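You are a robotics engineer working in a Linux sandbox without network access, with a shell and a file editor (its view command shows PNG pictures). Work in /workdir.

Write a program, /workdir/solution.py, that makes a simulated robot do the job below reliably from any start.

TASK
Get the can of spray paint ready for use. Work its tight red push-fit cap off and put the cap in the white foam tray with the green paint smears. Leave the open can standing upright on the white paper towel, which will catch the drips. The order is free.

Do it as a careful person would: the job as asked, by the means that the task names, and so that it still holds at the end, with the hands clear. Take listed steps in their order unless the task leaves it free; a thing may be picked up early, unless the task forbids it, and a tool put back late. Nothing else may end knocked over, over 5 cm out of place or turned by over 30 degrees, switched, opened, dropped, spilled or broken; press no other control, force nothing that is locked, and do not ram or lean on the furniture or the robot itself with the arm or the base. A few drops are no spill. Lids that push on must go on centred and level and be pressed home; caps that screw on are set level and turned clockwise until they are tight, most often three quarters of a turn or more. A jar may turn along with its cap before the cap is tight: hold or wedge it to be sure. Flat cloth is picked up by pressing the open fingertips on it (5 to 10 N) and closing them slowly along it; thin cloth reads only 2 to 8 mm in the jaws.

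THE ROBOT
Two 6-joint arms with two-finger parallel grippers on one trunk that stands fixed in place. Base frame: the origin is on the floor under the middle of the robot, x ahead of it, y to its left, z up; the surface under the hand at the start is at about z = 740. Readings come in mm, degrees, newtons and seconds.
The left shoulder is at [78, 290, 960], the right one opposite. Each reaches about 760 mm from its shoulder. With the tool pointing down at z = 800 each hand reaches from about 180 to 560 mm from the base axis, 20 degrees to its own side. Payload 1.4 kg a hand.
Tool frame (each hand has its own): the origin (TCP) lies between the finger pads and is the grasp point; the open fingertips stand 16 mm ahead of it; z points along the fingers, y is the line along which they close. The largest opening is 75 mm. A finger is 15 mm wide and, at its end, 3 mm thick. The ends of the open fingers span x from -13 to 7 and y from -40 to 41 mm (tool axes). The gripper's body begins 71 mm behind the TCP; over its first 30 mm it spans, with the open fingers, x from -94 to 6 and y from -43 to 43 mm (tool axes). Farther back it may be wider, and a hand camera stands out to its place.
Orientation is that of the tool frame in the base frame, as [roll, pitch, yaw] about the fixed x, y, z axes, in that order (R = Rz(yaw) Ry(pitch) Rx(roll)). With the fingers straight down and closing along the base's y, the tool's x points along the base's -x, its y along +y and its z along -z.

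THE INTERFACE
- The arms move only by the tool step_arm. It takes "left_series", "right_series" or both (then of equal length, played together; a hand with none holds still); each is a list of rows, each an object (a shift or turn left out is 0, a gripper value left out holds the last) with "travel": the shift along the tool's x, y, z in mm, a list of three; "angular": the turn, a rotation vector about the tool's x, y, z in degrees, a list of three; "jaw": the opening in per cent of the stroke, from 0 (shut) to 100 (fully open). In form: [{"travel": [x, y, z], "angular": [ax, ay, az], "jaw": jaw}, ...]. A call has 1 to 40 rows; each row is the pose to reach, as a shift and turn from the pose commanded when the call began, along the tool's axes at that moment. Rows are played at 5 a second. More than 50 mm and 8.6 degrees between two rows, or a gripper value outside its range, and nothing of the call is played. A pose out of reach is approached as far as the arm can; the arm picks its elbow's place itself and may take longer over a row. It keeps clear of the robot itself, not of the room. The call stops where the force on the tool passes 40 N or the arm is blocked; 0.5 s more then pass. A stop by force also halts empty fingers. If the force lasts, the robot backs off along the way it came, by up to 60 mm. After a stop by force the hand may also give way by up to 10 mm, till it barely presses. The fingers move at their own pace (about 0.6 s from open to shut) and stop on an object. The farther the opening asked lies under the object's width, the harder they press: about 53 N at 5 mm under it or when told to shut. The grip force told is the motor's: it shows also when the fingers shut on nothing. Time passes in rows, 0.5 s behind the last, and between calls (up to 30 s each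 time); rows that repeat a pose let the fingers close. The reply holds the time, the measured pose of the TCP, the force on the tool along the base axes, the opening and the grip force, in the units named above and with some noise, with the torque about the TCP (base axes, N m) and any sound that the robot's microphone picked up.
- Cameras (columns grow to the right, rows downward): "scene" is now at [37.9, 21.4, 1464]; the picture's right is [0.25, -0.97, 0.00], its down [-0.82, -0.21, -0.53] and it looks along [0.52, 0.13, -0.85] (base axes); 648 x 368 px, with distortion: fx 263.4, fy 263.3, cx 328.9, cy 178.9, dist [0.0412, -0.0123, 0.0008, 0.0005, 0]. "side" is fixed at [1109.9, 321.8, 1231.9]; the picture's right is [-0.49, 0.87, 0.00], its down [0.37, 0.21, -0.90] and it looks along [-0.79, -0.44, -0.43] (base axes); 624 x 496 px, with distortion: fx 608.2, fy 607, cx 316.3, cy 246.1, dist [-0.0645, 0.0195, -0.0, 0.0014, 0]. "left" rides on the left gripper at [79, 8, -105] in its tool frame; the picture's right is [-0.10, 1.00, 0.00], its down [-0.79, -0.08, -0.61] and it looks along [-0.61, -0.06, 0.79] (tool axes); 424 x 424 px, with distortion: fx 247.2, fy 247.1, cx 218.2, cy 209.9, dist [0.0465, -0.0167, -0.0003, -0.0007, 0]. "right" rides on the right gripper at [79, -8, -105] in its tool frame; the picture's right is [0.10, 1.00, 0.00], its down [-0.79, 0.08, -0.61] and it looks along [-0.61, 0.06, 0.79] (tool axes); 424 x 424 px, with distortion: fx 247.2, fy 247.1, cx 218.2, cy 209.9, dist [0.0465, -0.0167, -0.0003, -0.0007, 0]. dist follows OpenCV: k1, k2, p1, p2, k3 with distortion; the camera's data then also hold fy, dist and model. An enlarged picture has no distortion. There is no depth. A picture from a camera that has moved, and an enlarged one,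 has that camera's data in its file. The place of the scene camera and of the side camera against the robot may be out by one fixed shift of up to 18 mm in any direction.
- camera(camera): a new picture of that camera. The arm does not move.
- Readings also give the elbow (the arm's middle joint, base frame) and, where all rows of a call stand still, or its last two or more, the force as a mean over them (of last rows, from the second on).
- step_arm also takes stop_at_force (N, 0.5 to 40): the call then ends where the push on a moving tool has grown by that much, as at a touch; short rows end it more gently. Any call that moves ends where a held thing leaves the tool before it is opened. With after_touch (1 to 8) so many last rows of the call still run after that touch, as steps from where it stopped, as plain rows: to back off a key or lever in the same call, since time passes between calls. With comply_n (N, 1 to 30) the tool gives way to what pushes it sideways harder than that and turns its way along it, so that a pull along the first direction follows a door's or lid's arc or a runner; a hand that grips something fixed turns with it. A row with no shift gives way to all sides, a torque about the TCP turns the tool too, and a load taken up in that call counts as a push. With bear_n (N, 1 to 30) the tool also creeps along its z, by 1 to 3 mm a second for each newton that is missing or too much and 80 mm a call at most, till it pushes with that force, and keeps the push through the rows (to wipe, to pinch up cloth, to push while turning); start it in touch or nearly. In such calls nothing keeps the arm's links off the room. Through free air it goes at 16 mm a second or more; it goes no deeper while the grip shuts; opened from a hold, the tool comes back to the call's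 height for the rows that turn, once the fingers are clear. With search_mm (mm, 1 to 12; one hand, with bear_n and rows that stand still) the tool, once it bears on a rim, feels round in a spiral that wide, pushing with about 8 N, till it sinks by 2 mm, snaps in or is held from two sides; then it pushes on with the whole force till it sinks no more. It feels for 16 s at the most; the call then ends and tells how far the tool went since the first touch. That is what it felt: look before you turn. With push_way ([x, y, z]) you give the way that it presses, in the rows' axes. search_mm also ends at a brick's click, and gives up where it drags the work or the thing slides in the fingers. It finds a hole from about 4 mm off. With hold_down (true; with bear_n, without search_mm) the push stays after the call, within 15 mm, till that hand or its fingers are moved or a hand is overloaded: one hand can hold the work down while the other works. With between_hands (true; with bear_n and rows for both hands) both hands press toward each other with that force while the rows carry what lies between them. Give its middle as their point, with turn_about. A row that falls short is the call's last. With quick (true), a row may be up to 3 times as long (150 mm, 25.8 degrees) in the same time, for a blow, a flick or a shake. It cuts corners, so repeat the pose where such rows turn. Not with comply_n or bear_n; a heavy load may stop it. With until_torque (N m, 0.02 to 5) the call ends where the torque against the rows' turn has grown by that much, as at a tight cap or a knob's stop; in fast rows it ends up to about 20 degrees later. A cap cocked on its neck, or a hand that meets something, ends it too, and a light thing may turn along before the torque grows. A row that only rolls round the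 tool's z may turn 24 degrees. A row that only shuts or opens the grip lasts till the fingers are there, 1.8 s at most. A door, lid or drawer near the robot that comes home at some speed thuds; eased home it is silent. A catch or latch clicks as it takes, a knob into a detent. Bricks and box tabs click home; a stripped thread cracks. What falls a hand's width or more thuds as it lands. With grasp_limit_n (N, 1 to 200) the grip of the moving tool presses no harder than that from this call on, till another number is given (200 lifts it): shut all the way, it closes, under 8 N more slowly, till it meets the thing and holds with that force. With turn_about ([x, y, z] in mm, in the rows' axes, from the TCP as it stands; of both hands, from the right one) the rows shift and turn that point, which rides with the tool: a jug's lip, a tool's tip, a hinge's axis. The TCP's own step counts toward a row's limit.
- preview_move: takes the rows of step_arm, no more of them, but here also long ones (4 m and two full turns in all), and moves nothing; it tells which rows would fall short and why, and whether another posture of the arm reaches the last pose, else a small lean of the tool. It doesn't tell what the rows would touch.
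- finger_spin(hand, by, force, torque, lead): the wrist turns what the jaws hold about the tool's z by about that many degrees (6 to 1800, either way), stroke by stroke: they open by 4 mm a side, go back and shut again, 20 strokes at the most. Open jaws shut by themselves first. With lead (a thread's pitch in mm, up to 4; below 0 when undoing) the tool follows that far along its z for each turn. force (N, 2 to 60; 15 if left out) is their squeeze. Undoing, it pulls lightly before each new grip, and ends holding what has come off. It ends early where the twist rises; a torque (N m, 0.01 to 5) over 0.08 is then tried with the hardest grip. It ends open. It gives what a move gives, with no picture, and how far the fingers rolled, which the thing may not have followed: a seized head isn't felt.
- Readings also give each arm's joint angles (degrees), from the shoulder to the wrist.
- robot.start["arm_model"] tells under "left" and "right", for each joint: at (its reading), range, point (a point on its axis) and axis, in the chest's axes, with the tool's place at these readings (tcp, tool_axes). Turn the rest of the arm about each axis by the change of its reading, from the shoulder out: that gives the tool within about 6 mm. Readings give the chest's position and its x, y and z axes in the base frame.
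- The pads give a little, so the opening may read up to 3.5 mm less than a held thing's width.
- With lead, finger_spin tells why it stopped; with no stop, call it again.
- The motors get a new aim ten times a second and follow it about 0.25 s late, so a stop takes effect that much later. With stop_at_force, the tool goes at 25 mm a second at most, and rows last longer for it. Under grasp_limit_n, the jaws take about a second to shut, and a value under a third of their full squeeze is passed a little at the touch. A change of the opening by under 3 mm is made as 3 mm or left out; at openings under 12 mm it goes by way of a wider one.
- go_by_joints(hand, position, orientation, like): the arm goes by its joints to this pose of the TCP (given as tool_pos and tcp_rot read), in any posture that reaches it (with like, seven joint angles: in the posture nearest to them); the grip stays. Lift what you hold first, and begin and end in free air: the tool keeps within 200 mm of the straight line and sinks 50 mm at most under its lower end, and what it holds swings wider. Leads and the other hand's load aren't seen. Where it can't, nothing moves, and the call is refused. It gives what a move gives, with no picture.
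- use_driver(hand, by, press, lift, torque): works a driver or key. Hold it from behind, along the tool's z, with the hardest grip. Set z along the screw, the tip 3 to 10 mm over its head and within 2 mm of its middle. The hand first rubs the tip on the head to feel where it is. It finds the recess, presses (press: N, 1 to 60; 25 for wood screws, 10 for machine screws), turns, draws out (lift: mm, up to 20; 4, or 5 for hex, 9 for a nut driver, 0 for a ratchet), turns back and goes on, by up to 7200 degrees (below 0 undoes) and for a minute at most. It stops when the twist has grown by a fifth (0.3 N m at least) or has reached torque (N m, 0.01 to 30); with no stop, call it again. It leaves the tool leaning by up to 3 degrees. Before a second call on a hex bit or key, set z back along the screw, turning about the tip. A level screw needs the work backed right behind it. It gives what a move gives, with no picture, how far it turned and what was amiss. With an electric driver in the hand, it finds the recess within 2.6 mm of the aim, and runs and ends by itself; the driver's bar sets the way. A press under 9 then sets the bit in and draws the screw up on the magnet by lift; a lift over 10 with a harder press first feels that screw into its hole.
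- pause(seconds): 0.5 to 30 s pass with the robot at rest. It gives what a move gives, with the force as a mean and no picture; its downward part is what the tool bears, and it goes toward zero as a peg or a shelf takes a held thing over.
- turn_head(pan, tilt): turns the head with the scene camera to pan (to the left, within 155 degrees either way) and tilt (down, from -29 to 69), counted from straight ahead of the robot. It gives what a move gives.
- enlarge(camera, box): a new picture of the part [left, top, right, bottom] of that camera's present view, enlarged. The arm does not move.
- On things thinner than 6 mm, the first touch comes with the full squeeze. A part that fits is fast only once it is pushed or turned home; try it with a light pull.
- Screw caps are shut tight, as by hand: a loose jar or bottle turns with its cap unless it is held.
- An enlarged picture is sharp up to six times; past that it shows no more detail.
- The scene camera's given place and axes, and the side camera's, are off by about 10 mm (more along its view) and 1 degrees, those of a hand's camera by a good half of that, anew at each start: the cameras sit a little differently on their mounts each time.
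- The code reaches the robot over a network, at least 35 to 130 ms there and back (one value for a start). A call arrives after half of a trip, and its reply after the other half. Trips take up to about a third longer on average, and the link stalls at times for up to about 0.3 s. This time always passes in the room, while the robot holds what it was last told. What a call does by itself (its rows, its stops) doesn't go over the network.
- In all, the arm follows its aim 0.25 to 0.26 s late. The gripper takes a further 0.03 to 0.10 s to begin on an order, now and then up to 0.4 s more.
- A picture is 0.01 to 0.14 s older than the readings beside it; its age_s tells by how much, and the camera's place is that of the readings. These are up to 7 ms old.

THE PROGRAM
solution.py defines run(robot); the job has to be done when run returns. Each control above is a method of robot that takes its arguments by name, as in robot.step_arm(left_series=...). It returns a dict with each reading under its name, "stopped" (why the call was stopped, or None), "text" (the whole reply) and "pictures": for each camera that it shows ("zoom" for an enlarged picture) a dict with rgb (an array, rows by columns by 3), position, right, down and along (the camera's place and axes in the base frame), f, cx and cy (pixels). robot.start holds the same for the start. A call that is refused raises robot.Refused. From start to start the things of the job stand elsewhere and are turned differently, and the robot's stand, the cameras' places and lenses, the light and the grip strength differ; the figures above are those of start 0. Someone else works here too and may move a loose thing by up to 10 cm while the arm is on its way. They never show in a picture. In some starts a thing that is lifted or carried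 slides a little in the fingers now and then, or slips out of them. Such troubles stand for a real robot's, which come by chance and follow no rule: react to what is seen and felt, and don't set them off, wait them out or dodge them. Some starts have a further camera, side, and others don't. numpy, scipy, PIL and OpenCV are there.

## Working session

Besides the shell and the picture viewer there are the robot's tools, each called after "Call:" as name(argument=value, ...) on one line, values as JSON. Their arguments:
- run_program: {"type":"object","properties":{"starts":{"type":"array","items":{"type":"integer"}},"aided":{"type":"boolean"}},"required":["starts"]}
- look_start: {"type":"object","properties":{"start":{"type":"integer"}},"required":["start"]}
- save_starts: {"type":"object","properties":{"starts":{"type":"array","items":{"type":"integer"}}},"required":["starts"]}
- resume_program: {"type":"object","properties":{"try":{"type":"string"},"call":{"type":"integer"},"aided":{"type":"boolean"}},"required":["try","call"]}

Start 0 reads:
t: 0.0
left_tool_pos: [299.4, 144.7, 1029.6]
left_tcp_rot: [-179.3, 0.2, 179.9]
left_contact_force: [-0.2, -0.7, -0.3]
left_torque: [-0.01, -0.01, -0.04]
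left_finger_gap: 74.9
left_gripper_force: 0.0
left_joint angles: [28.5, 11.8, 0.0, 80.1, 87.5, 89.5, 28.4]
left_elbow: [124.9, 265.0, 1218.0]
right_tool_pos: [256.2, -96.8, 1029.9]
right_tcp_rot: [180.0, 0.4, -179.9]
right_contact_force: [0.0, -0.2, -0.6]
right_torque: [0.0, 0.02, -0.01]
right_finger_gap: 74.9
right_gripper_force: 0.0
right_joint angles: [40.4, 10.1, 0.0, 82.1, 87.5, 90.3, 40.3]
right_elbow: [110.0, -257.0, 1219.8]
chest position: [0.0, -0.2, 959.8]
chest axes: [[1.0, 0.0002, 0.0], [-0.0002, 1.0, 0.0], [0.0, 0.0, 1.0]]
head pan, tilt: [14.3, 57.9]
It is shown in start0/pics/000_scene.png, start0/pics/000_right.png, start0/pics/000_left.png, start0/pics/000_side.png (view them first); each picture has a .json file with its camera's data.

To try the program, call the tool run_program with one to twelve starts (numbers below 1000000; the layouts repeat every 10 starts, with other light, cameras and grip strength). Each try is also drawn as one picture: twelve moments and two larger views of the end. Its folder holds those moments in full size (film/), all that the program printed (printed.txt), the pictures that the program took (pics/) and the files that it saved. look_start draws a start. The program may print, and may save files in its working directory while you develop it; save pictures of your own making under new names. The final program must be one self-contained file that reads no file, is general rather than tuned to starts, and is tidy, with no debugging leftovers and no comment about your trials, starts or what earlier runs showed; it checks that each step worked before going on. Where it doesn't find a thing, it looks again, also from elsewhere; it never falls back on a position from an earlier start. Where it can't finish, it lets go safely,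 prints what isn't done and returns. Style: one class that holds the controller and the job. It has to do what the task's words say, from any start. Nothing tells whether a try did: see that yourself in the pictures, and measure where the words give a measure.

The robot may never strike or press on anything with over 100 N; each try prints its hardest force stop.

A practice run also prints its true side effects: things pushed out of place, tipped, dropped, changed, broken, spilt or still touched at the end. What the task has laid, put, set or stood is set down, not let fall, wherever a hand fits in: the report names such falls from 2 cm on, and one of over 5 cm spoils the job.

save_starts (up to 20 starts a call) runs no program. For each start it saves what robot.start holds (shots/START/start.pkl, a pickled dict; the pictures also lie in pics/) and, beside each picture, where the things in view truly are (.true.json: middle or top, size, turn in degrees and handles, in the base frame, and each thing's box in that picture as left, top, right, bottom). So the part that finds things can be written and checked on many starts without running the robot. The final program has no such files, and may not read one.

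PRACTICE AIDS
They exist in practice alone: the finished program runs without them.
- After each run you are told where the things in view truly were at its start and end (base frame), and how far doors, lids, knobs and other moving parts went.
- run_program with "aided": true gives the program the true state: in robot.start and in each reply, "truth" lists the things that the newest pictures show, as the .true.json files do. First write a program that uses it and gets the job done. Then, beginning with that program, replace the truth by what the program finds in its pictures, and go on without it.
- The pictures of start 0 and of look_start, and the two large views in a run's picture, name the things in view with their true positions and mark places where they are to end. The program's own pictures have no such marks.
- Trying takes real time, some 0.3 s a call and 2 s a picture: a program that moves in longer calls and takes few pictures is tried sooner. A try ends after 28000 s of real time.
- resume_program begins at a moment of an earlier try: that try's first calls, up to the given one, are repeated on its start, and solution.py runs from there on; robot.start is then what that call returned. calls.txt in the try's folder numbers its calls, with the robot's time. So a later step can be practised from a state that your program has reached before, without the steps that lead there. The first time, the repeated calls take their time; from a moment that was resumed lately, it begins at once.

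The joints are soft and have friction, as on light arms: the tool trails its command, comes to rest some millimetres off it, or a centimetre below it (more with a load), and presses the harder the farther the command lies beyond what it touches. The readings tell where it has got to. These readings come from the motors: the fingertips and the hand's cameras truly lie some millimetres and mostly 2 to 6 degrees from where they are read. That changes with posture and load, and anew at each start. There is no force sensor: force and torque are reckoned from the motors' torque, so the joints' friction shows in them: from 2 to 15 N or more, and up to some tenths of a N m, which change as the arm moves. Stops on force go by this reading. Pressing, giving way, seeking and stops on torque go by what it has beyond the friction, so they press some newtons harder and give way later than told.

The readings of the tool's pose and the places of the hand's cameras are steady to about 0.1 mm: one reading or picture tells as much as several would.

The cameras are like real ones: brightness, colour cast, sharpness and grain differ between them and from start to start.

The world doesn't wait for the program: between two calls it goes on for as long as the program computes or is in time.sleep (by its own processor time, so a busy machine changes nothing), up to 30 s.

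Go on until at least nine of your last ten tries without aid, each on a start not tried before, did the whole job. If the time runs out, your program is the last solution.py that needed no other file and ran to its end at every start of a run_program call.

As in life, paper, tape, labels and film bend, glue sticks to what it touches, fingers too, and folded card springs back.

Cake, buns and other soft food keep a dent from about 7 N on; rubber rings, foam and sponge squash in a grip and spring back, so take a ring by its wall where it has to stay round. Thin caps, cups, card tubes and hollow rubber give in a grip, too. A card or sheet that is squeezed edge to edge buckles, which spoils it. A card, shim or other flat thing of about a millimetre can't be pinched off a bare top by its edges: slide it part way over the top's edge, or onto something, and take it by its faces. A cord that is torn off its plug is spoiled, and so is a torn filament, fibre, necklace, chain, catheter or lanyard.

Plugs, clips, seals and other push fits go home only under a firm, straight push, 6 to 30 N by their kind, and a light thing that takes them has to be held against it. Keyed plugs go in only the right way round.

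```bash
cd /workdir; ls -laR . | head -50; cat start0/pics/*.json; python3 -c "import cv2, numpy, scipy; print(cv2.__version__, numpy.__version__, scipy.__version__)"; nproc; free -g
```

```text
.:
total 16
drwxr-xr-x  4 agent agent 4096 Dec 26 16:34 .
drwxr-xr-x 22 root  root  4096 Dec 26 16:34 ..
drwxr-xr-x  2 agent agent 4096 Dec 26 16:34 pics
drwxr-xr-x  3 agent agent 4096 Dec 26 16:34 start0

./pics:
total 8
drwxr-xr-x 2 agent agent 4096 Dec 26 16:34 .
drwxr-xr-x 4 agent agent 4096 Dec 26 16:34 ..

./start0:
total 12
drwxr-xr-x 3 agent agent 4096 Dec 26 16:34 .
drwxr-xr-x 4 agent agent 4096 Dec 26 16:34 ..
drwxr-xr-x 2 agent agent 4096 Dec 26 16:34 pics

./start0/pics:
total 1352
drwxr-xr-x 2 agent agent   4096 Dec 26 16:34 .
drwxr-xr-x 3 agent agent   4096 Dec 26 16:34 ..
-rw-r--r-- 1 agent agent    277 Jan  1  1970 000_left.json
-rw-r--r-- 1 agent agent 253978 Jan  1  1970 000_left.png
-rw-r--r-- 1 agent agent    277 Jan  1  1970 000_right.json
-rw-r--r-- 1 agent agent 243449 Jan  1  1970 000_right.png
-rw-r--r-- 1 agent agent    270 Jan  1  1970 000_scene.json
-rw-r--r-- 1 agent agent 381769 Jan  1  1970 000_scene.png
-rw-r--r-- 1 agent agent    271 Jan  1  1970 000_side.json
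-rw-r--r-- 1 agent agent 470498 Jan  1  1970 000_side.png
{"position": [219.3, 153.3, 1134.2], "right": [0.0986, 0.9951, -0.0128], "down": [0.7847, -0.0697, 0.616], "along": [0.6121, -0.0708, -0.7876], "f": 247.2, "cx": 218.2, "cy": 209.9, "fy": 247.1, "dist": [0.0465, -0.0167, -0.0003, -0.0007, 0], "model": "radial", "age_s": 0.041}{"position": [176.8, -105.8, 1134.4], "right": [-0.1009, 0.9949, -0.0017], "down": [0.7823, 0.0804, 0.6177], "along": [0.6147, 0.061, -0.7865], "f": 247.2, "cx": 218.2, "cy": 209.9, "fy": 247.1, "dist": [0.0465, -0.0167, -0.0003, -0.0007, 0], "model": "radial", "age_s": 0.043}{"position": [37.9, 21.4, 1464.0], "right": [0.2469, -0.969, 0.0], "down": [-0.8208, -0.2092, -0.5316], "along": [0.5151, 0.1313, -0.847], "f": 263.4, "cx": 328.9, "cy": 178.9, "fy": 263.3, "dist": [0.0412, -0.0123, 0.0008, 0.0005, 0], "model": "radial", "age_s": 0.044}{"position": [1109.9, 321.8, 1231.9], "right": [-0.4912, 0.871, 0.0], "down": [0.3719, 0.2097, -0.9043], "along": [-0.7876, -0.4442, -0.427], "f": 608.2, "cx": 316.3, "cy": 246.1, "fy": 607.0, "dist": [-0.0645, 0.0195, -0.0, 0.0014, 0], "model": "radial", "age_s": 0.032}4.12.0 2.3.5 1.16.1
2
               total        used        free      shared  buff/cache   available
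Mem:               3           0           3           0           0           3
Swap:              0           0           0
```

View /workdir/start0/pics/000_scene.png

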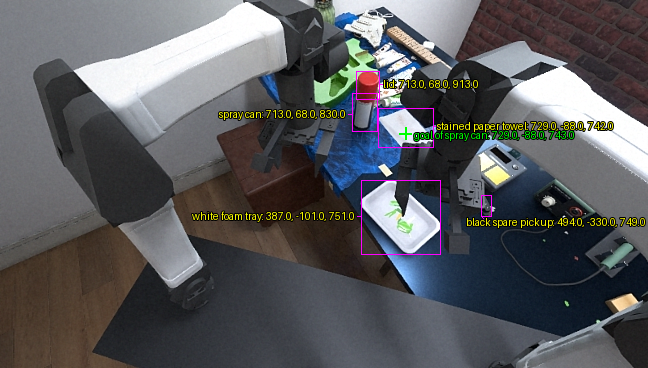

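View /workdir/start0/pics/000_side.png

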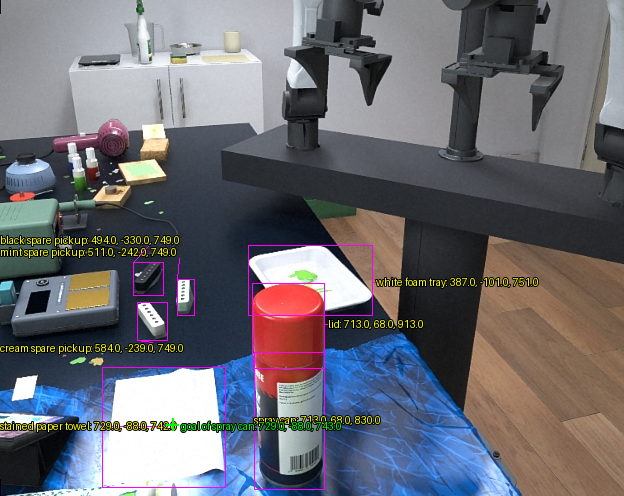

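View /workdir/start0/pics/000_left.png

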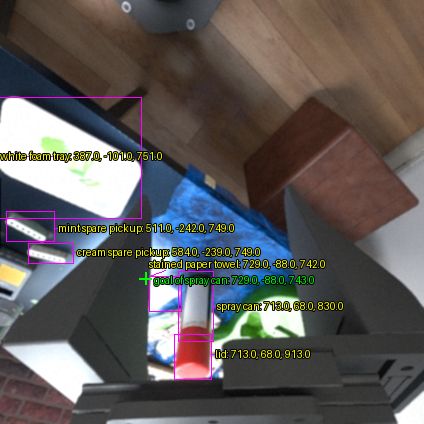

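View /workdir/start0/pics/000_right.png

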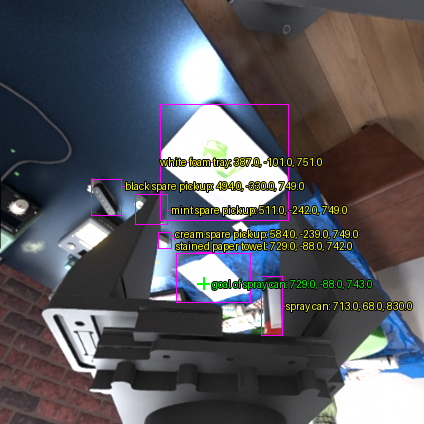

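Call:
save_starts(starts=[0,1,2,3,4,5,6,7,8,9,10,11,12,13,14,15,16,17,18,19])

```text
shots/0: start.pkl, pics/000_scene.true.json, pics/000_right.true.json, pics/000_left.true.json, pics/000_side.true.json
shots/1: start.pkl, pics/000_scene.true.json, pics/000_right.true.json, pics/000_left.true.json, pics/000_side.true.json
shots/2: start.pkl, pics/000_scene.true.json, pics/000_right.true.json, pics/000_left.true.json, pics/000_side.true.json
shots/3: start.pkl, pics/000_scene.true.json, pics/000_right.true.json, pics/000_left.true.json, pics/000_side.true.json
shots/4: start.pkl, pics/000_scene.true.json, pics/000_right.true.json, pics/000_left.true.json, pics/000_side.true.json
shots/5: start.pkl, pics/000_scene.true.json, pics/000_right.true.json, pics/000_left.true.json, pics/000_side.true.json
shots/6: start.pkl, pics/000_scene.true.json, pics/000_right.true.json, pics/000_left.true.json, pics/000_side.true.json
shots/7: start.pkl, pics/000_scene.true.json, pics/000_right.true.json, pics/000_left.true.json, pics/000_side.true.json
shots/8: start.pkl, pics/000_scene.true.json, pics/000_right.true.json, pics/000_left.true.json, pics/000_side.true.json
shots/9: start.pkl, pics/000_scene.true.json, pics/000_right.true.json, pics/000_left.true.json, pics/000_side.true.json
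shots/10: start.pkl, pics/000_scene.true.json, pics/000_right.true.json, pics/000_left.true.json, pics/000_side.true.json
shots/11: start.pkl, pics/000_scene.true.json, pics/000_right.true.json, pics/000_left.true.json, pics/000_side.true.json
shots/12: start.pkl, pics/000_scene.true.json, pics/000_right.true.json, pics/000_left.true.json, pics/000_side.true.json
shots/13: start.pkl, pics/000_scene.true.json, pics/000_right.true.json, pics/000_left.true.json, pics/000_side.true.json
shots/14: start.pkl, pics/000_scene.true.json, pics/000_right.true.json, pics/000_left.true.json, pics/000_side.true.json
shots/15: start.pkl, pics/000_scene.true.json, pics/000_right.true.json, pics/000_left.true.json, pics/000_side.true.json
shots/16: start.pkl, pics/000_scene.true.json, pics/000_right.true.json, pics/000_left.true.json, pics/000_side.true.json
shots/17: start.pkl, pics/000_scene.true.json, pics/000_right.true.json, pics/000_left.true.json, pics/000_side.true.json
shots/18: start.pkl, pics/000_scene.true.json, pics/000_right.true.json, pics/000_left.true.json, pics/000_side.true.json
shots/19: start.pkl, pics/000_scene.true.json, pics/000_right.true.json, pics/000_left.true.json, pics/000_side.true.json
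```

```bash
cd /workdir; ls shots/0 shots/0/pics; cat shots/0/pics/000_scene.true.json; echo; python3 -c "
import pickle,pprint
s=pickle.load(open('shots/0/start.pkl','rb'))
for k,v in s.items():
    if k=='pictures':
        for c,p in v.items(): print(c,{a:(b if a!='rgb' else b.shape) for a,b in p.items()})
    else: print(k, pprint.pformat(v,width=200))
"
```

```text
shots/0:
pics
start.pkl

shots/0/pics:
000_left.json
000_left.png
000_left.true.json
000_right.json
000_right.png
000_right.true.json
000_scene.json
000_scene.png
000_scene.true.json
000_side.json
000_side.png
000_side.true.json
{"time_s": 0.0, "things": [{"name": "spray can", "centre": [713.0, 68.0, 830.0], "size": [66.0, 66.0, 179.0], "yaw": 30.0, "tilt": 0, "foot_top_z": [740.0, 919.0], "box": [352, 93, 377, 131]}, {"name": "white foam tray", "centre": [387.0, -101.0, 751.0], "size": [192.0, 132.0, 22.0], "yaw": -127.0, "tilt": 0, "foot_top_z": [740.0, 762.0], "box": [361, 180, 440, 254]}, {"name": "stained paper towel", "centre": [729.0, -88.0, 742.0], "corners": [[835.0, -75.0, 741.0], [756.0, 15.0, 741.0], [625.0, -101.0, 741.0], [704.0, -191.0, 741.0]], "top_z": 747.0, "own_corners": [[756.0, 15.0, 741.0], [625.0, -101.0, 741.0], [704.0, -191.0, 741.0], [835.0, -75.0, 741.0]], "lies_open": 1.0, "box": [378, 108, 433, 147]}, {"name": "mint spare pickup", "centre": [511.0, -242.0, 749.0], "size": [84.0, 24.0, 19.0], "yaw": -141.0, "tilt": 0, "foot_top_z": [740.0, 759.0]}, {"name": "black spare pickup", "centre": [494.0, -330.0, 749.0], "size": [84.0, 24.0, 19.0], "yaw": -159.0, "tilt": 0, "foot_top_z": [740.0, 759.0], "box": [481, 195, 491, 216]}, {"name": "lid", "centre": [713.0, 68.0, 913.0], "size": [66.0, 66.0, 51.0], "yaw": 30.0, "tilt": 0, "foot_top_z": [888.0, 939.0], "box": [356, 71, 379, 99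]}, {"name": "cream spare pickup", "centre": [584.0, -239.0, 749.0], "size": [84.0, 24.0, 19.0], "yaw": -118.0, "tilt": 0, "foot_top_z": [740.0, 759.0]}]}
stopped None
text ('t: 0.0\n'
 'left_tool_pos: [299.4, 144.7, 1029.6]\n'
 'left_tcp_rot: [-179.3, 0.2, 179.9]\n'
 'left_contact_force: [-0.2, -0.7, -0.3]\n'
 'left_torque: [-0.01, -0.01, -0.04]\n'
 'left_finger_gap: 74.9\n'
 'left_gripper_force: 0.0\n'
 'left_joint angles: [28.5, 11.8, 0.0, 80.1, 87.5, 89.5, 28.4]\n'
 'left_elbow: [124.9, 265.0, 1218.0]\n'
 'right_tool_pos: [256.2, -96.8, 1029.9]\n'
 'right_tcp_rot: [180.0, 0.4, -179.9]\n'
 'right_contact_force: [0.0, -0.2, -0.6]\n'
 'right_torque: [0.0, 0.02, -0.01]\n'
 'right_finger_gap: 74.9\n'
 'right_gripper_force: 0.0\n'
 'right_joint angles: [40.4, 10.1, 0.0, 82.1, 87.5, 90.3, 40.3]\n'
 'right_elbow: [110.0, -257.0, 1219.8]\n'
 'chest position: [0.0, -0.2, 959.8]\n'
 'chest axes: [[1.0, 0.0002, 0.0], [-0.0002, 1.0, 0.0], [0.0, 0.0, 1.0]]\n'
 'head pan, tilt: [14.3, 57.9]')
t 0.0
left_tool_pos [299.4, 144.7, 1029.6]
left_tcp_rot [-179.3, 0.2, 179.9]
left_contact_force [-0.2, -0.7, -0.3]
left_torque [-0.01, -0.01, -0.04]
left_finger_gap 74.9
left_gripper_force 0.0
left_joint angles [28.5, 11.8, 0.0, 80.1, 87.5, 89.5, 28.4]
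left_elbow [124.9, 265.0, 1218.0]
right_tool_pos [256.2, -96.8, 1029.9]
right_tcp_rot [180.0, 0.4, -179.9]
right_contact_force [0.0, -0.2, -0.6]
right_torque [0.0, 0.02, -0.01]
right_finger_gap 74.9
right_gripper_force 0.0
right_joint angles [40.4, 10.1, 0.0, 82.1, 87.5, 90.3, 40.3]
right_elbow [110.0, -257.0, 1219.8]
chest position [0.0, -0.2, 959.8]
chest axes [[1.0, 0.0002, 0.0], [-0.0002, 1.0, 0.0], [0.0, 0.0, 1.0]]
head pan, tilt [14.3, 57.9]
scene {'position': array([  37.9,   21.4, 1464. ]), 'right': array([ 0.2469, -0.969 ,  0.    ]), 'down': array([-0.8208, -0.2092, -0.5316]), 'along': array([ 0.5151,  0.1313, -0.847 ]), 'f': 263.4, 'cx': 328.9, 'cy': 178.9, 'fy': 263.3, 'dist': array([ 0.0412, -0.0123,  0.0008,  0.0005,  0.    ]), 'model': 'radial', 'age_s': 0.044, 'rgb': (368, 648, 3)}
right {'position': array([ 176.8, -105.8, 1134.4]), 'right': array([-0.1009,  0.9949, -0.0017]), 'down': array([0.7823, 0.0804, 0.6177]), 'along': array([ 0.6147,  0.061 , -0.7865]), 'f': 247.2, 'cx': 218.2, 'cy': 209.9, 'fy': 247.1, 'dist': array([ 0.0465, -0.0167, -0.0003, -0.0007,  0.    ]), 'model': 'radial', 'age_s': 0.043, 'rgb': (424, 424, 3)}
left {'position': array([ 219.3,  153.3, 1134.2]), 'right': array([ 0.0986,  0.9951, -0.0128]), 'down': array([ 0.7847, -0.0697,  0.616 ]), 'along': array([ 0.6121, -0.0708, -0.7876]), 'f': 247.2, 'cx': 218.2, 'cy': 209.9, 'fy': 247.1, 'dist': array([ 0.0465, -0.0167, -0.0003, -0.0007,  0.    ]), 'model': 'radial', 'age_s': 0.041, 'rgb': (424, 424, 3)}
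side {'position': array([1109.9,  321.8, 1231.9]), 'right': array([-0.4912,  0.871 ,  0.    ]), 'down': array([ 0.3719,  0.2097, -0.9043]), 'along': array([-0.7876, -0.4442, -0.427 ]), 'f': 608.2, 'cx': 316.3, 'cy': 246.1, 'fy': 607.0, 'dist': array([-0.0645,  0.0195, -0.    ,  0.0014,  0.    ]), 'model': 'radial', 'age_s': 0.032, 'rgb': (496, 624, 3)}
arm_model {'left': {'at': [28.49, 11.83, 0.0, 80.13, 87.49, 89.49, 28.36],
          'axis': [[0.0, 0.0, -1.0], [0.477, 0.8789, 0.0], [0.0, 0.0, 0.0], [0.477, 0.8789, 0.0], [0.477, 0.8789, 0.0], [0.8789, -0.477, 0.0096], [-0.0042, 0.0123, 0.9999]],
          'point': [[60.0, 300.0, -40.9], [77.6, 290.4, 0.0], [77.6, 290.4, 0.0], [125.1, 264.6, 258.4], [342.2, 146.8, 310.0], [377.5, 127.7, 236.3], [342.9, 146.1, 200.7]],
          'range': [[-148.0, 173.0], [-88.0, 118.0], [0.0, 0.0], [2.0, 175.0], [-88.0, 88.0], [2.0, 178.0], [-118.0, 118.0]],
          'slides': [False, False, False, False, False, False, False],
          'tcp': [299.5, 144.6, 69.5],
          'tool_axes': [[-1.0, 0.0023, -0.0042], [0.0024, 0.9999, -0.0123], [0.0042, -0.0123, -0.9999]]},
 'right': {'at': [40.39, 10.06, 0.0, 82.09, 87.52, 90.28, 40.27],
           'axis': [[0.0, 0.0, 1.0], [-0.648, 0.7616, 0.0], [0.0, 0.0, 0.0], [-0.648, 0.7616, 0.0], [-0.648, 0.7616, 0.0], [-0.7616, -0.648, -0.0057], [0.0075, -0.0001, -1.0]],
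           'point': [[60.0, -300.0, -40.9], [75.2, -287.0, 0.0], [75.2, -287.0, 0.0], [110.4, -257.1, 259.9], [298.5, -97.0, 310.7], [329.0, -71.2, 236.9], [299.1, -96.8, 201.4]],
           'range': [[-148.0, 173.0], [-88.0, 118.0], [0.0, 0.0], [2.0, 175.0], [-88.0, 88.0], [2.0, 178.0], [-118.0, 118.0]],
           'slides': [False, False, False, False, False, False, False],
           'tcp': [256.1, -96.9, 70.0],
           'tool_axes': [[-1.0, -0.0022, -0.0075], [-0.0022, 1.0, -0.0001], [0.0075, -0.0001, -1.0]]}}
```

```bash
cd /workdir; cat > tab.py <<'E'
import pickle,json,glob,numpy as np,sys
for s in map(int,sys.argv[1:]):
    st=pickle.load(open(f'shots/{s}/start.pkl','rb'))
    th={}
    for f in glob.glob(f'shots/{s}/pics/*.true.json'):
        for t in json.load(open(f))['things']: th[t['name']]=t
    print('==',s,list(st['pictures']),st['left_tool_pos'],st['right_tool_pos'],st['head pan, tilt'],st['chest position'])
    for n,t in th.items():
        print('   ',n,t['centre'],t.get('size'),t.get('yaw'),t.get('foot_top_z'),t.get('corners',''))
E
python3 tab.py $(seq 0 19)
```

```text
== 0 ['scene', 'right', 'left', 'side'] [299.4, 144.7, 1029.6] [256.2, -96.8, 1029.9] [14.3, 57.9] [0.0, -0.2, 959.8]
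    spray can [713.0, 68.0, 830.0] [66.0, 66.0, 179.0] 30.0 [740.0, 919.0] 
    white foam tray [387.0, -101.0, 751.0] [192.0, 132.0, 22.0] -127.0 [740.0, 762.0] 
    stained paper towel [729.0, -88.0, 742.0] None None None [[835.0, -75.0, 741.0], [756.0, 15.0, 741.0], [625.0, -101.0, 741.0], [704.0, -191.0, 741.0]]
    mint spare pickup [511.0, -242.0, 749.0] [84.0, 24.0, 19.0] -141.0 [740.0, 759.0] 
    black spare pickup [494.0, -330.0, 749.0] [84.0, 24.0, 19.0] -159.0 [740.0, 759.0] 
    lid [713.0, 68.0, 913.0] [66.0, 66.0, 51.0] 30.0 [888.0, 939.0] 
    cream spare pickup [584.0, -239.0, 749.0] [84.0, 24.0, 19.0] -118.0 [740.0, 759.0] 
== 1 ['scene', 'right', 'left', 'side'] [240.7, 482.4, 1027.9] [397.9, -302.5, 884.3] [-13.8, 58.4] [0.2, 0.0, 960.0]
    spray can [553.0, 120.0, 830.0] [66.0, 66.0, 179.0] 101.0 [740.0, 919.0] 
    white foam tray [305.0, -135.0, 751.0] [192.0, 132.0, 22.0] 135.0 [740.0, 762.0] 
    stained paper towel [659.0, -88.0, 742.0] None None None [[764.0, -75.0, 741.0], [685.0, 14.0, 741.0], [554.0, -101.0, 741.0], [633.0, -191.0, 741.0]]
    black spare pickup [423.0, -330.0, 749.0] [84.0, 24.0, 19.0] -159.0 [740.0, 759.0] 
    mint spare pickup [440.0, -242.0, 749.0] [84.0, 24.0, 19.0] -141.0 [740.0, 759.0] 
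    cream spare pickup [514.0, -239.0, 749.0] [84.0, 24.0, 19.0] -118.0 [740.0, 759.0] 
    coil tester [560.0, -376.0, 758.0] [120.0, 164.0, 35.0] -135.0 [740.0, 775.0] 
    tester power button [552.0, -421.0, 776.0] None None None 
    temperature dial [450.0, -492.0, 777.0] None None None 
    soldering iron lead [302.0, -465.0, 748.0] None None None [[410.0, -527.0, 764.0], [332.0, -382.0, 742.0], [229.0, -463.0, 742.0], [281.0, -578.0, 778.0]]
    9 V cell [608.0, -424.0, 773.0] [26.0, 17.0, 48.0] -135.0 [749.0, 797.0] 
    soldering station [484.0, -554.0, 789.0] [112.0, 142.0, 98.0] -135.0 [740.0, 838.0] 
    rinsing glass [693.0, -438.0, 786.0] [80.0, 78.0, 92.0] -135.0 [740.0, 832.0] 
    tablet [798.0, -220.0, 780.0] [124.0, 168.0, 79.0] -154.0 [740.0, 820.0] 
    potentiometer in its wooden jig [198.0, -651.0, 755.0] [90.0, 60.0, 31.0] -149.0 [740.0, 771.0] 
    near third tuning key [799.0, -349.0, 747.0] None None None 
== 2 ['scene', 'right', 'left', 'side'] [251.0, 110.7, 1030.2] [257.1, -93.2, 1030.1] [1.7, 67.8] [0.0, 0.0, 960.0]
    spray can [516.0, 10.0, 830.0] [66.0, 66.0, 179.0] -175.0 [740.0, 919.0] 
    white foam tray [342.0, -161.0, 751.0] [192.0, 132.0, 22.0] 42.0 [740.0, 762.0] 
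    stained paper towel [659.0, -88.0, 742.0] None None None [[764.0, -75.0, 741.0], [685.0, 14.0, 741.0], [554.0, -101.0, 741.0], [633.0, -191.0, 741.0]]
    lid [516.0, 10.0, 913.0] [66.0, 66.0, 51.0] -175.0 [888.0, 939.0] 
    mint spare pickup [440.0, -242.0, 749.0] [84.0, 24.0, 19.0] -141.0 [740.0, 759.0] 
    black spare pickup [423.0, -330.0, 749.0] [84.0, 24.0, 19.0] -159.0 [740.0, 759.0] 
    cream spare pickup [514.0, -239.0, 749.0] [84.0, 24.0, 19.0] -118.0 [740.0, 759.0] 
== 3 ['scene', 'right', 'left', 'side'] [273.9, 282.7, 1029.6] [398.8, -297.8, 884.8] [5.4, 68.1] [-0.1, 0.1, 960.0]
    spray can [501.0, 233.0, 830.0] [66.0, 66.0, 179.0] 48.0 [740.0, 919.0] 
    white foam tray [330.0, -3.0, 751.0] [192.0, 132.0, 22.0] -122.0 [740.0, 762.0] 
    stained paper towel [659.0, -17.0, 742.0] None None None [[764.0, -5.0, 741.0], [685.0, 85.0, 741.0], [554.0, -31.0, 741.0], [633.0, -120.0, 741.0]]
    black spare pickup [423.0, -259.0, 749.0] [84.0, 24.0, 19.0] -159.0 [740.0, 759.0] 
    temperature dial [450.0, -421.0, 777.0] None None None 
    soldering station power button [417.0, -463.0, 804.0] None None None 
    mint spare pickup [440.0, -171.0, 749.0] [84.0, 24.0, 19.0] -141.0 [740.0, 759.0] 
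    soldering iron lead [302.0, -395.0, 748.0] None None None [[410.0, -456.0, 764.0], [332.0, -311.0, 742.0], [229.0, -392.0, 742.0], [281.0, -507.0, 778.0]]
    tester power button [552.0, -350.0, 776.0] None None None 
    coil tester [560.0, -305.0, 758.0] [120.0, 164.0, 35.0] -135.0 [740.0, 775.0] 
    cream spare pickup [514.0, -168.0, 749.0] [84.0, 24.0, 19.0] -118.0 [740.0, 759.0] 
    soldering station [484.0, -484.0, 789.0] [112.0, 142.0, 98.0] -135.0 [740.0, 838.0] 
    9 V cell [608.0, -354.0, 773.0] [26.0, 17.0, 48.0] -135.0 [749.0, 797.0] 
    lid [501.0, 233.0, 913.0] [66.0, 66.0, 51.0] 48.0 [888.0, 939.0] 
    soldering iron [354.0, -581.0, 778.0] [24.0, 24.0, 208.0] -135.0 [766.0, 790.0] 
    soldering iron stand [359.0, -585.0, 768.0] [70.0, 145.0, 56.0] -135.0 [740.0, 796.0] 
== 4 ['scene', 'right', 'left', 'side'] [255.6, 97.4, 1029.9] [245.5, -119.8, 1029.5] [-0.3, 56.2] [0.0, 0.1, 960.1]
    spray can [600.0, 28.0, 830.0] [66.0, 66.0, 179.0] 40.0 [740.0, 919.0] 
    white foam tray [313.0, -161.0, 751.0] [192.0, 132.0, 22.0] -144.0 [740.0, 762.0] 
    stained paper towel [694.0, -123.0, 742.0] None None None [[800.0, -110.0, 741.0], [721.0, -21.0, 741.0], [589.0, -137.0, 741.0], [669.0, -226.0, 741.0]]
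    lid [600.0, 28.0, 913.0] [66.0, 66.0, 51.0] 40.0 [888.0, 939.0] 
    mint spare pickup [476.0, -277.0, 749.0] [84.0, 24.0, 19.0] -141.0 [740.0, 759.0] 
    black spare pickup [459.0, -365.0, 749.0] [84.0, 24.0, 19.0] -159.0 [740.0, 759.0] 
    cream spare pickup [549.0, -274.0, 749.0] [84.0, 24.0, 19.0] -118.0 [740.0, 759.0] 
== 5 ['scene', 'right', 'left', 'side'] [268.7, 196.0, 1030.3] [397.6, -299.8, 884.6] [-0.8, 66.3] [-0.0, -0.0, 960.1]
    spray can [600.0, 175.0, 830.0] [66.0, 66.0, 179.0] -92.0 [740.0, 919.0] 
    white foam tray [330.0, -116.0, 751.0] [192.0, 132.0, 22.0] 141.0 [740.0, 762.0] 
    stained paper towel [659.0, -88.0, 742.0] None None None [[764.0, -75.0, 741.0], [685.0, 14.0, 741.0], [554.0, -101.0, 741.0], [633.0, -191.0, 741.0]]
    black spare pickup [423.0, -330.0, 749.0] [84.0, 24.0, 19.0] -159.0 [740.0, 759.0] 
    mint spare pickup [440.0, -242.0, 749.0] [84.0, 24.0, 19.0] -141.0 [740.0, 759.0] 
    cream spare pickup [514.0, -239.0, 749.0] [84.0, 24.0, 19.0] -118.0 [740.0, 759.0] 
    coil tester [560.0, -376.0, 758.0] [120.0, 164.0, 35.0] -135.0 [740.0, 775.0] 
    tester power button [552.0, -421.0, 776.0] None None None 
    temperature dial [450.0, -492.0, 777.0] None None None 
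    soldering iron lead [302.0, -465.0, 748.0] None None None [[410.0, -527.0, 764.0], [332.0, -382.0, 742.0], [229.0, -463.0, 742.0], [281.0, -578.0, 778.0]]
    soldering station power button [417.0, -534.0, 804.0] None None None 
    soldering station [484.0, -554.0, 789.0] [112.0, 142.0, 98.0] -135.0 [740.0, 838.0] 
    rinsing glass [693.0, -438.0, 786.0] [80.0, 78.0, 92.0] -135.0 [740.0, 832.0] 
    lid [600.0, 175.0, 913.0] [66.0, 66.0, 51.0] -92.0 [888.0, 939.0] 
    soldering iron [354.0, -651.0, 778.0] [24.0, 24.0, 208.0] -135.0 [766.0, 790.0] 
    tablet [798.0, -220.0, 780.0] [124.0, 168.0, 79.0] -154.0 [740.0, 820.0] 
== 6 ['scene', 'right', 'left', 'side'] [283.7, 177.0, 1029.9] [396.6, -299.5, 884.3] [22.7, 68.8] [-0.0, -0.1, 959.8]
    spray can [434.0, 119.0, 830.0] [66.0, 66.0, 179.0] -129.0 [740.0, 919.0] 
    white foam tray [307.0, -102.0, 751.0] [192.0, 132.0, 22.0] -100.0 [740.0, 762.0] 
    stained paper towel [659.0, -88.0, 742.0] None None None [[764.0, -75.0, 741.0], [685.0, 14.0, 741.0], [554.0, -101.0, 741.0], [633.0, -191.0, 741.0]]
    black spare pickup [423.0, -330.0, 749.0] [84.0, 24.0, 19.0] -159.0 [740.0, 759.0] 
    mint spare pickup [440.0, -242.0, 749.0] [84.0, 24.0, 19.0] -141.0 [740.0, 759.0] 
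    cream spare pickup [514.0, -239.0, 749.0] [84.0, 24.0, 19.0] -118.0 [740.0, 759.0] 
    lid [434.0, 119.0, 913.0] [66.0, 66.0, 51.0] -129.0 [888.0, 939.0] 
    coil tester [560.0, -376.0, 758.0] [120.0, 164.0, 35.0] -135.0 [740.0, 775.0] 
    tester power button [552.0, -421.0, 776.0] None None None 
    temperature dial [450.0, -492.0, 777.0] None None None 
    soldering iron lead [302.0, -465.0, 748.0] None None None [[410.0, -527.0, 764.0], [332.0, -382.0, 742.0], [229.0, -463.0, 742.0], [281.0, -578.0, 778.0]]
    soldering station power button [417.0, -534.0, 804.0] None None None 
    9 V cell [608.0, -424.0, 773.0] [26.0, 17.0, 48.0] -135.0 [749.0, 797.0] 
    soldering station [484.0, -554.0, 789.0] [112.0, 142.0, 98.0] -135.0 [740.0, 838.0] 
    rinsing glass [693.0, -438.0, 786.0] [80.0, 78.0, 92.0] -135.0 [740.0, 832.0] 
    soldering iron [354.0, -651.0, 778.0] [24.0, 24.0, 208.0] -135.0 [766.0, 790.0] 
== 7 ['scene', 'right', 'left', 'side'] [233.9, 492.8, 1028.0] [397.0, -300.8, 884.7] [-7.3, 61.7] [0.0, 0.0, 960.0]
    spray can [564.0, 149.0, 830.0] [66.0, 66.0, 179.0] -93.0 [740.0, 919.0] 
    white foam tray [387.0, -60.0, 751.0] [192.0, 132.0, 22.0] 52.0 [740.0, 762.0] 
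    stained paper towel [765.0, -52.0, 742.0] None None None [[870.0, -40.0, 741.0], [791.0, 50.0, 741.0], [660.0, -66.0, 741.0], [740.0, -156.0, 741.0]]
    soldering iron lead [408.0, -430.0, 748.0] None None None [[516.0, -492.0, 764.0], [438.0, -347.0, 742.0], [335.0, -428.0, 742.0], [387.0, -542.0, 778.0]]
    black spare pickup [529.0, -294.0, 749.0] [84.0, 24.0, 19.0] -159.0 [740.0, 759.0] 
    mint spare pickup [546.0, -206.0, 749.0] [84.0, 24.0, 19.0] -141.0 [740.0, 759.0] 
    temperature dial [556.0, -457.0, 777.0] None None None 
    soldering station power button [523.0, -499.0, 804.0] None None None 
    cream spare pickup [620.0, -204.0, 749.0] [84.0, 24.0, 19.0] -118.0 [740.0, 759.0] 
    coil tester [666.0, -341.0, 758.0] [120.0, 164.0, 35.0] -135.0 [740.0, 775.0] 
    soldering station [590.0, -519.0, 789.0] [112.0, 142.0, 98.0] -135.0 [740.0, 838.0] 
    soldering iron [460.0, -616.0, 778.0] [24.0, 24.0, 208.0] -135.0 [766.0, 790.0] 
    9 V cell [714.0, -389.0, 773.0] [26.0, 17.0, 48.0] -135.0 [749.0, 797.0] 
    soldering iron stand [465.0, -620.0, 768.0] [70.0, 145.0, 56.0] -135.0 [740.0, 796.0] 
    potentiometer in its wooden jig [304.0, -615.0, 755.0] [90.0, 60.0, 31.0] -149.0 [740.0, 771.0] 
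    rinsing glass [799.0, -403.0, 786.0] [80.0, 78.0, 92.0] -135.0 [740.0, 832.0] 
== 8 ['scene', 'right', 'left', 'side'] [253.0, 99.3, 1030.7] [291.6, -160.7, 1030.4] [9.6, 56.3] [0.0, 0.2, 960.1]
    spray can [607.0, 23.0, 830.0] [66.0, 66.0, 179.0] -113.0 [740.0, 919.0] 
    white foam tray [344.0, -102.0, 751.0] [192.0, 132.0, 22.0] 55.0 [740.0, 762.0] 
    stained paper towel [694.0, -123.0, 742.0] None None None [[800.0, -110.0, 741.0], [721.0, -21.0, 741.0], [589.0, -137.0, 741.0], [669.0, -226.0, 741.0]]
    mint spare pickup [476.0, -277.0, 749.0] [84.0, 24.0, 19.0] -141.0 [740.0, 759.0] 
    lid [607.0, 23.0, 913.0] [66.0, 66.0, 51.0] -113.0 [888.0, 939.0] 
    black spare pickup [459.0, -365.0, 749.0] [84.0, 24.0, 19.0] -159.0 [740.0, 759.0] 
    cream spare pickup [549.0, -274.0, 749.0] [84.0, 24.0, 19.0] -118.0 [740.0, 759.0] 
    soldering iron lead [338.0, -501.0, 748.0] None None None [[445.0, -562.0, 764.0], [367.0, -417.0, 742.0], [264.0, -498.0, 742.0], [316.0, -613.0, 778.0]]
== 9 ['scene', 'right', 'left', 'side'] [251.9, 471.8, 1026.0] [256.4, -95.1, 1029.3] [-11.8, 55.6] [0.0, -0.2, 960.1]
    spray can [664.0, 80.0, 830.0] [66.0, 66.0, 179.0] 83.0 [740.0, 919.0] 
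    white foam tray [367.0, -161.0, 751.0] [192.0, 132.0, 22.0] 38.0 [740.0, 762.0] 
    stained paper towel [729.0, -88.0, 742.0] None None None [[835.0, -75.0, 741.0], [756.0, 14.0, 741.0], [625.0, -101.0, 741.0], [704.0, -191.0, 741.0]]
    mint spare pickup [511.0, -242.0, 749.0] [84.0, 24.0, 19.0] -141.0 [740.0, 759.0] 
    black spare pickup [494.0, -330.0, 749.0] [84.0, 24.0, 19.0] -159.0 [740.0, 759.0] 
== 10 ['scene', 'right', 'left', 'side'] [250.5, 107.7, 1030.3] [249.2, -109.6, 1030.5] [-17.9, 49.8] [0.1, -0.0, 959.9]
    spray can [713.0, 68.0, 830.0] [66.0, 66.0, 179.0] 30.0 [740.0, 919.0] 
    white foam tray [387.0, -101.0, 751.0] [192.0, 132.0, 22.0] -127.0 [740.0, 762.0] 
    stained paper towel [729.0, -88.0, 742.0] None None None [[835.0, -75.0, 741.0], [756.0, 15.0, 741.0], [625.0, -101.0, 741.0], [704.0, -191.0, 741.0]]
    mint spare pickup [511.0, -242.0, 749.0] [84.0, 24.0, 19.0] -141.0 [740.0, 759.0] 
    black spare pickup [494.0, -330.0, 749.0] [84.0, 24.0, 19.0] -159.0 [740.0, 759.0] 
== 11 ['scene', 'right', 'left', 'side'] [289.1, 169.9, 1030.0] [258.2, -84.8, 1029.2] [-2.7, 65.4] [-0.1, 0.1, 960.0]
    spray can [553.0, 120.0, 830.0] [66.0, 66.0, 179.0] 101.0 [740.0, 919.0] 
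    white foam tray [305.0, -135.0, 751.0] [192.0, 132.0, 22.0] 135.0 [740.0, 762.0] 
    stained paper towel [659.0, -88.0, 742.0] None None None [[764.0, -75.0, 741.0], [685.0, 14.0, 741.0], [554.0, -101.0, 741.0], [633.0, -191.0, 741.0]]
    lid [553.0, 120.0, 913.0] [66.0, 66.0, 51.0] 101.0 [888.0, 939.0] 
    mint spare pickup [440.0, -242.0, 749.0] [84.0, 24.0, 19.0] -141.0 [740.0, 759.0] 
    black spare pickup [423.0, -330.0, 749.0] [84.0, 24.0, 19.0] -159.0 [740.0, 759.0] 
    cream spare pickup [514.0, -239.0, 749.0] [84.0, 24.0, 19.0] -118.0 [740.0, 759.0] 
== 12 ['scene', 'right', 'left', 'side'] [246.2, 115.6, 1030.7] [295.8, -160.4, 1033.3] [-25.6, 67.0] [-0.0, 0.1, 959.9]
    spray can [516.0, 10.0, 830.0] [66.0, 66.0, 179.0] -175.0 [740.0, 919.0] 
    white foam tray [342.0, -161.0, 751.0] [192.0, 132.0, 22.0] 42.0 [740.0, 762.0] 
    stained paper towel [659.0, -88.0, 742.0] None None None [[764.0, -75.0, 741.0], [685.0, 15.0, 741.0], [554.0, -101.0, 741.0], [634.0, -191.0, 741.0]]
    lid [516.0, 10.0, 913.0] [66.0, 66.0, 51.0] -175.0 [888.0, 939.0] 
    mint spare pickup [440.0, -242.0, 749.0] [84.0, 24.0, 19.0] -141.0 [740.0, 759.0] 
    black spare pickup [423.0, -330.0, 749.0] [84.0, 24.0, 19.0] -159.0 [740.0, 759.0] 
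    cream spare pickup [514.0, -239.0, 749.0] [84.0, 24.0, 19.0] -118.0 [740.0, 759.0] 
    soldering iron lead [302.0, -465.0, 748.0] None None None [[410.0, -527.0, 764.0], [332.0, -382.0, 742.0], [229.0, -463.0, 742.0], [281.0, -578.0, 778.0]]
    coil tester [560.0, -376.0, 758.0] [120.0, 164.0, 35.0] -135.0 [740.0, 775.0] 
    temperature dial [450.0, -492.0, 777.0] None None None 
    tester power button [552.0, -421.0, 776.0] None None None 
    soldering station power button [417.0, -534.0, 804.0] None None None 
== 13 ['scene', 'right', 'left', 'side'] [308.1, 245.4, 1030.1] [398.9, -297.8, 884.7] [9.3, 62.6] [0.0, 0.1, 959.8]
    spray can [501.0, 233.0, 830.0] [66.0, 66.0, 179.0] 48.0 [740.0, 919.0] 
    white foam tray [330.0, -3.0, 751.0] [192.0, 132.0, 22.0] -122.0 [740.0, 762.0] 
    stained paper towel [659.0, -17.0, 742.0] None None None [[764.0, -5.0, 741.0], [685.0, 85.0, 741.0], [554.0, -31.0, 741.0], [633.0, -120.0, 741.0]]
    black spare pickup [423.0, -259.0, 749.0] [84.0, 24.0, 19.0] -159.0 [740.0, 759.0] 
    temperature dial [450.0, -421.0, 777.0] None None None 
    soldering station power button [417.0, -463.0, 804.0] None None None 
    mint spare pickup [440.0, -171.0, 749.0] [84.0, 24.0, 19.0] -141.0 [740.0, 759.0] 
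    soldering iron lead [302.0, -395.0, 748.0] None None None [[410.0, -456.0, 764.0], [332.0, -311.0, 742.0], [229.0, -392.0, 742.0], [281.0, -507.0, 778.0]]
    tester power button [552.0, -350.0, 776.0] None None None 
    coil tester [560.0, -305.0, 758.0] [120.0, 164.0, 35.0] -135.0 [740.0, 775.0] 
    cream spare pickup [514.0, -168.0, 749.0] [84.0, 24.0, 19.0] -118.0 [740.0, 759.0] 
    lid [501.0, 233.0, 913.0] [66.0, 66.0, 51.0] 48.0 [888.0, 939.0] 
    soldering station [484.0, -484.0, 789.0] [112.0, 142.0, 98.0] -135.0 [740.0, 838.0] 
    9 V cell [608.0, -354.0, 773.0] [26.0, 17.0, 48.0] -135.0 [749.0, 797.0] 
    soldering iron [354.0, -581.0, 778.0] [24.0, 24.0, 208.0] -135.0 [766.0, 790.0] 
    soldering iron stand [359.0, -585.0, 768.0] [70.0, 145.0, 56.0] -135.0 [740.0, 796.0] 
== 14 ['scene', 'right', 'left', 'side'] [257.6, 86.2, 1029.3] [249.2, -109.7, 1030.3] [-12.4, 57.9] [0.2, 0.1, 959.8]
    spray can [600.0, 28.0, 830.0] [66.0, 66.0, 179.0] 40.0 [740.0, 919.0] 
    white foam tray [313.0, -161.0, 751.0] [192.0, 132.0, 22.0] -144.0 [740.0, 762.0] 
    stained paper towel [694.0, -123.0, 742.0] None None None [[800.0, -111.0, 741.0], [721.0, -21.0, 741.0], [589.0, -137.0, 741.0], [669.0, -226.0, 741.0]]
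    lid [600.0, 28.0, 913.0] [66.0, 66.0, 51.0] 40.0 [888.0, 939.0] 
    mint spare pickup [475.0, -277.0, 749.0] [84.0, 24.0, 19.0] -141.0 [740.0, 759.0] 
    black spare pickup [459.0, -365.0, 749.0] [84.0, 24.0, 19.0] -159.0 [740.0, 759.0] 
    cream spare pickup [549.0, -274.0, 749.0] [84.0, 24.0, 19.0] -118.0 [740.0, 759.0] 
== 15 ['scene', 'right', 'left', 'side'] [333.5, 255.7, 1029.6] [398.0, -302.5, 884.5] [23.6, 58.3] [-0.2, 0.0, 960.1]
    spray can [600.0, 175.0, 830.0] [66.0, 66.0, 179.0] -92.0 [740.0, 919.0] 
    white foam tray [330.0, -116.0, 751.0] [192.0, 132.0, 22.0] 141.0 [740.0, 762.0] 
    stained paper towel [659.0, -88.0, 742.0] None None None [[764.0, -75.0, 741.0], [685.0, 14.0, 741.0], [554.0, -101.0, 741.0], [633.0, -191.0, 741.0]]
    black spare pickup [423.0, -330.0, 749.0] [84.0, 24.0, 19.0] -159.0 [740.0, 759.0] 
    mint spare pickup [440.0, -242.0, 749.0] [84.0, 24.0, 19.0] -141.0 [740.0, 759.0] 
    cream spare pickup [514.0, -239.0, 749.0] [84.0, 24.0, 19.0] -118.0 [740.0, 759.0] 
    coil tester [560.0, -376.0, 758.0] [120.0, 164.0, 35.0] -135.0 [740.0, 775.0] 
    tester power button [552.0, -421.0, 776.0] None None None 
    temperature dial [450.0, -492.0, 777.0] None None None 
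    soldering iron lead [302.0, -465.0, 748.0] None None None [[410.0, -527.0, 764.0], [332.0, -382.0, 742.0], [229.0, -463.0, 742.0], [281.0, -578.0, 778.0]]
    soldering station power button [417.0, -534.0, 804.0] None None None 
    soldering station [484.0, -554.0, 789.0] [112.0, 142.0, 98.0] -135.0 [740.0, 838.0] 
    lid [600.0, 175.0, 913.0] [66.0, 66.0, 51.0] -92.0 [888.0, 939.0] 
    rinsing glass [693.0, -438.0, 786.0] [80.0, 78.0, 92.0] -135.0 [740.0, 832.0] 
    soldering iron [354.0, -651.0, 778.0] [24.0, 24.0, 208.0] -135.0 [766.0, 790.0] 
    soldering iron stand [359.0, -656.0, 768.0] [70.0, 145.0, 56.0] -135.0 [740.0, 796.0] 
== 16 ['scene', 'right', 'left', 'side'] [298.4, 149.9, 1029.3] [396.7, -299.9, 884.2] [-11.6, 63.0] [-0.0, 0.1, 960.1]
    spray can [434.0, 119.0, 830.0] [66.0, 66.0, 179.0] -129.0 [740.0, 919.0] 
    white foam tray [307.0, -102.0, 751.0] [192.0, 132.0, 22.0] -100.0 [740.0, 762.0] 
    stained paper towel [659.0, -88.0, 742.0] None None None [[764.0, -75.0, 741.0], [685.0, 14.0, 741.0], [554.0, -101.0, 741.0], [633.0, -191.0, 741.0]]
    black spare pickup [423.0, -330.0, 749.0] [84.0, 24.0, 19.0] -159.0 [740.0, 759.0] 
    mint spare pickup [440.0, -242.0, 749.0] [84.0, 24.0, 19.0] -141.0 [740.0, 759.0] 
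    lid [434.0, 119.0, 913.0] [66.0, 66.0, 51.0] -129.0 [888.0, 939.0] 
    cream spare pickup [514.0, -239.0, 749.0] [84.0, 24.0, 19.0] -118.0 [740.0, 759.0] 
    coil tester [560.0, -376.0, 758.0] [120.0, 164.0, 35.0] -135.0 [740.0, 775.0] 
    temperature dial [450.0, -492.0, 777.0] None None None 
    soldering iron lead [302.0, -465.0, 748.0] None None None [[410.0, -527.0, 764.0], [332.0, -382.0, 742.0], [229.0, -463.0, 742.0], [281.0, -578.0, 778.0]]
    soldering station power button [417.0, -534.0, 804.0] None None None 
    soldering station [484.0, -554.0, 789.0] [112.0, 142.0, 98.0] -135.0 [740.0, 838.0] 
    rinsing glass [693.0, -438.0, 786.0] [80.0, 78.0, 92.0] -135.0 [740.0, 832.0] 
    tablet [798.0, -220.0, 780.0] [124.0, 168.0, 79.0] -154.0 [740.0, 820.0] 
    potentiometer in its wooden jig [198.0, -651.0, 755.0] [90.0, 60.0, 31.0] -149.0 [740.0, 771.0] 
    folded tablet cover [797.0, -221.0, 764.0] [80.0, 164.0, 47.0] -154.0 [740.0, 787.0] 
== 17 ['scene', 'right', 'left', 'side'] [277.8, 184.1, 1030.1] [396.9, -300.5, 884.6] [7.8, 54.8] [-0.1, -0.0, 959.9]
    spray can [564.0, 149.0, 830.0] [66.0, 66.0, 179.0] -93.0 [740.0, 919.0] 
    white foam tray [387.0, -60.0, 751.0] [192.0, 132.0, 22.0] 52.0 [740.0, 762.0] 
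    stained paper towel [765.0, -52.0, 742.0] None None None [[870.0, -40.0, 741.0], [791.0, 50.0, 741.0], [660.0, -66.0, 741.0], [740.0, -156.0, 741.0]]
    soldering iron lead [408.0, -430.0, 748.0] None None None [[516.0, -492.0, 764.0], [438.0, -347.0, 742.0], [335.0, -428.0, 742.0], [387.0, -542.0, 778.0]]
    black spare pickup [529.0, -294.0, 749.0] [84.0, 24.0, 19.0] -159.0 [740.0, 759.0] 
    mint spare pickup [546.0, -206.0, 749.0] [84.0, 24.0, 19.0] -141.0 [740.0, 759.0] 
    temperature dial [556.0, -457.0, 777.0] None None None 
    soldering station power button [523.0, -499.0, 804.0] None None None 
    cream spare pickup [620.0, -204.0, 749.0] [84.0, 24.0, 19.0] -118.0 [740.0, 759.0] 
    coil tester [666.0, -341.0, 758.0] [120.0, 164.0, 35.0] -135.0 [740.0, 775.0] 
    tester power button [658.0, -385.0, 776.0] None None None 
    lid [564.0, 149.0, 913.0] [66.0, 66.0, 51.0] -93.0 [888.0, 939.0] 
    soldering station [590.0, -519.0, 789.0] [112.0, 142.0, 98.0] -135.0 [740.0, 838.0] 
    soldering iron [460.0, -616.0, 778.0] [24.0, 24.0, 208.0] -135.0 [766.0, 790.0] 
    9 V cell [714.0, -389.0, 773.0] [26.0, 17.0, 48.0] -135.0 [749.0, 797.0] 
    soldering iron stand [465.0, -620.0, 768.0] [70.0, 145.0, 56.0] -135.0 [740.0, 796.0] 
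== 18 ['scene', 'right', 'left', 'side'] [297.4, 148.2, 1029.6] [257.6, -92.4, 1029.7] [-25.6, 52.2] [0.1, -0.1, 960.1]
    spray can [607.0, 23.0, 830.0] [66.0, 66.0, 179.0] -113.0 [740.0, 919.0] 
    white foam tray [344.0, -103.0, 751.0] [192.0, 132.0, 22.0] 55.0 [740.0, 762.0] 
    stained paper towel [694.0, -123.0, 742.0] None None None [[800.0, -111.0, 741.0], [721.0, -21.0, 741.0], [589.0, -137.0, 741.0], [669.0, -226.0, 741.0]]
    lid [607.0, 23.0, 913.0] [66.0, 66.0, 51.0] -113.0 [888.0, 939.0] 
    mint spare pickup [475.0, -277.0, 749.0] [84.0, 24.0, 19.0] -141.0 [740.0, 759.0] 
    black spare pickup [459.0, -365.0, 749.0] [84.0, 24.0, 19.0] -159.0 [740.0, 759.0] 
    cream spare pickup [549.0, -274.0, 749.0] [84.0, 24.0, 19.0] -118.0 [740.0, 759.0] 
== 19 ['scene', 'right', 'left', 'side'] [251.8, 471.8, 1025.7] [247.2, -113.7, 1029.7] [-10.0, 63.9] [-0.0, -0.0, 960.1]
    spray can [664.0, 80.0, 830.0] [66.0, 66.0, 179.0] 83.0 [740.0, 919.0] 
    white foam tray [367.0, -161.0, 751.0] [192.0, 132.0, 22.0] 38.0 [740.0, 762.0] 
    stained paper towel [729.0, -88.0, 742.0] None None None [[835.0, -75.0, 741.0], [756.0, 14.0, 741.0], [625.0, -101.0, 741.0], [704.0, -191.0, 741.0]]
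    mint spare pickup [511.0, -242.0, 749.0] [84.0, 24.0, 19.0] -141.0 [740.0, 759.0] 
    black spare pickup [494.0, -330.0, 749.0] [84.0, 24.0, 19.0] -159.0 [740.0, 759.0] 
```

```bash
cd /workdir; mkdir -p v; python3 -c "
from PIL import Image
for k in range(2):
  for j in range(2):
    im=Image.new('RGB',(648*2,368*3))
    for i in range(5):
        im.paste(Image.open(f'shots/{k*10+j*5+i}/pics/000_scene.png'),((i%2)*648,(i//2)*368))
    im.save(f'v/scene{k}{j}.png')
"
```

```text
(no output)
```

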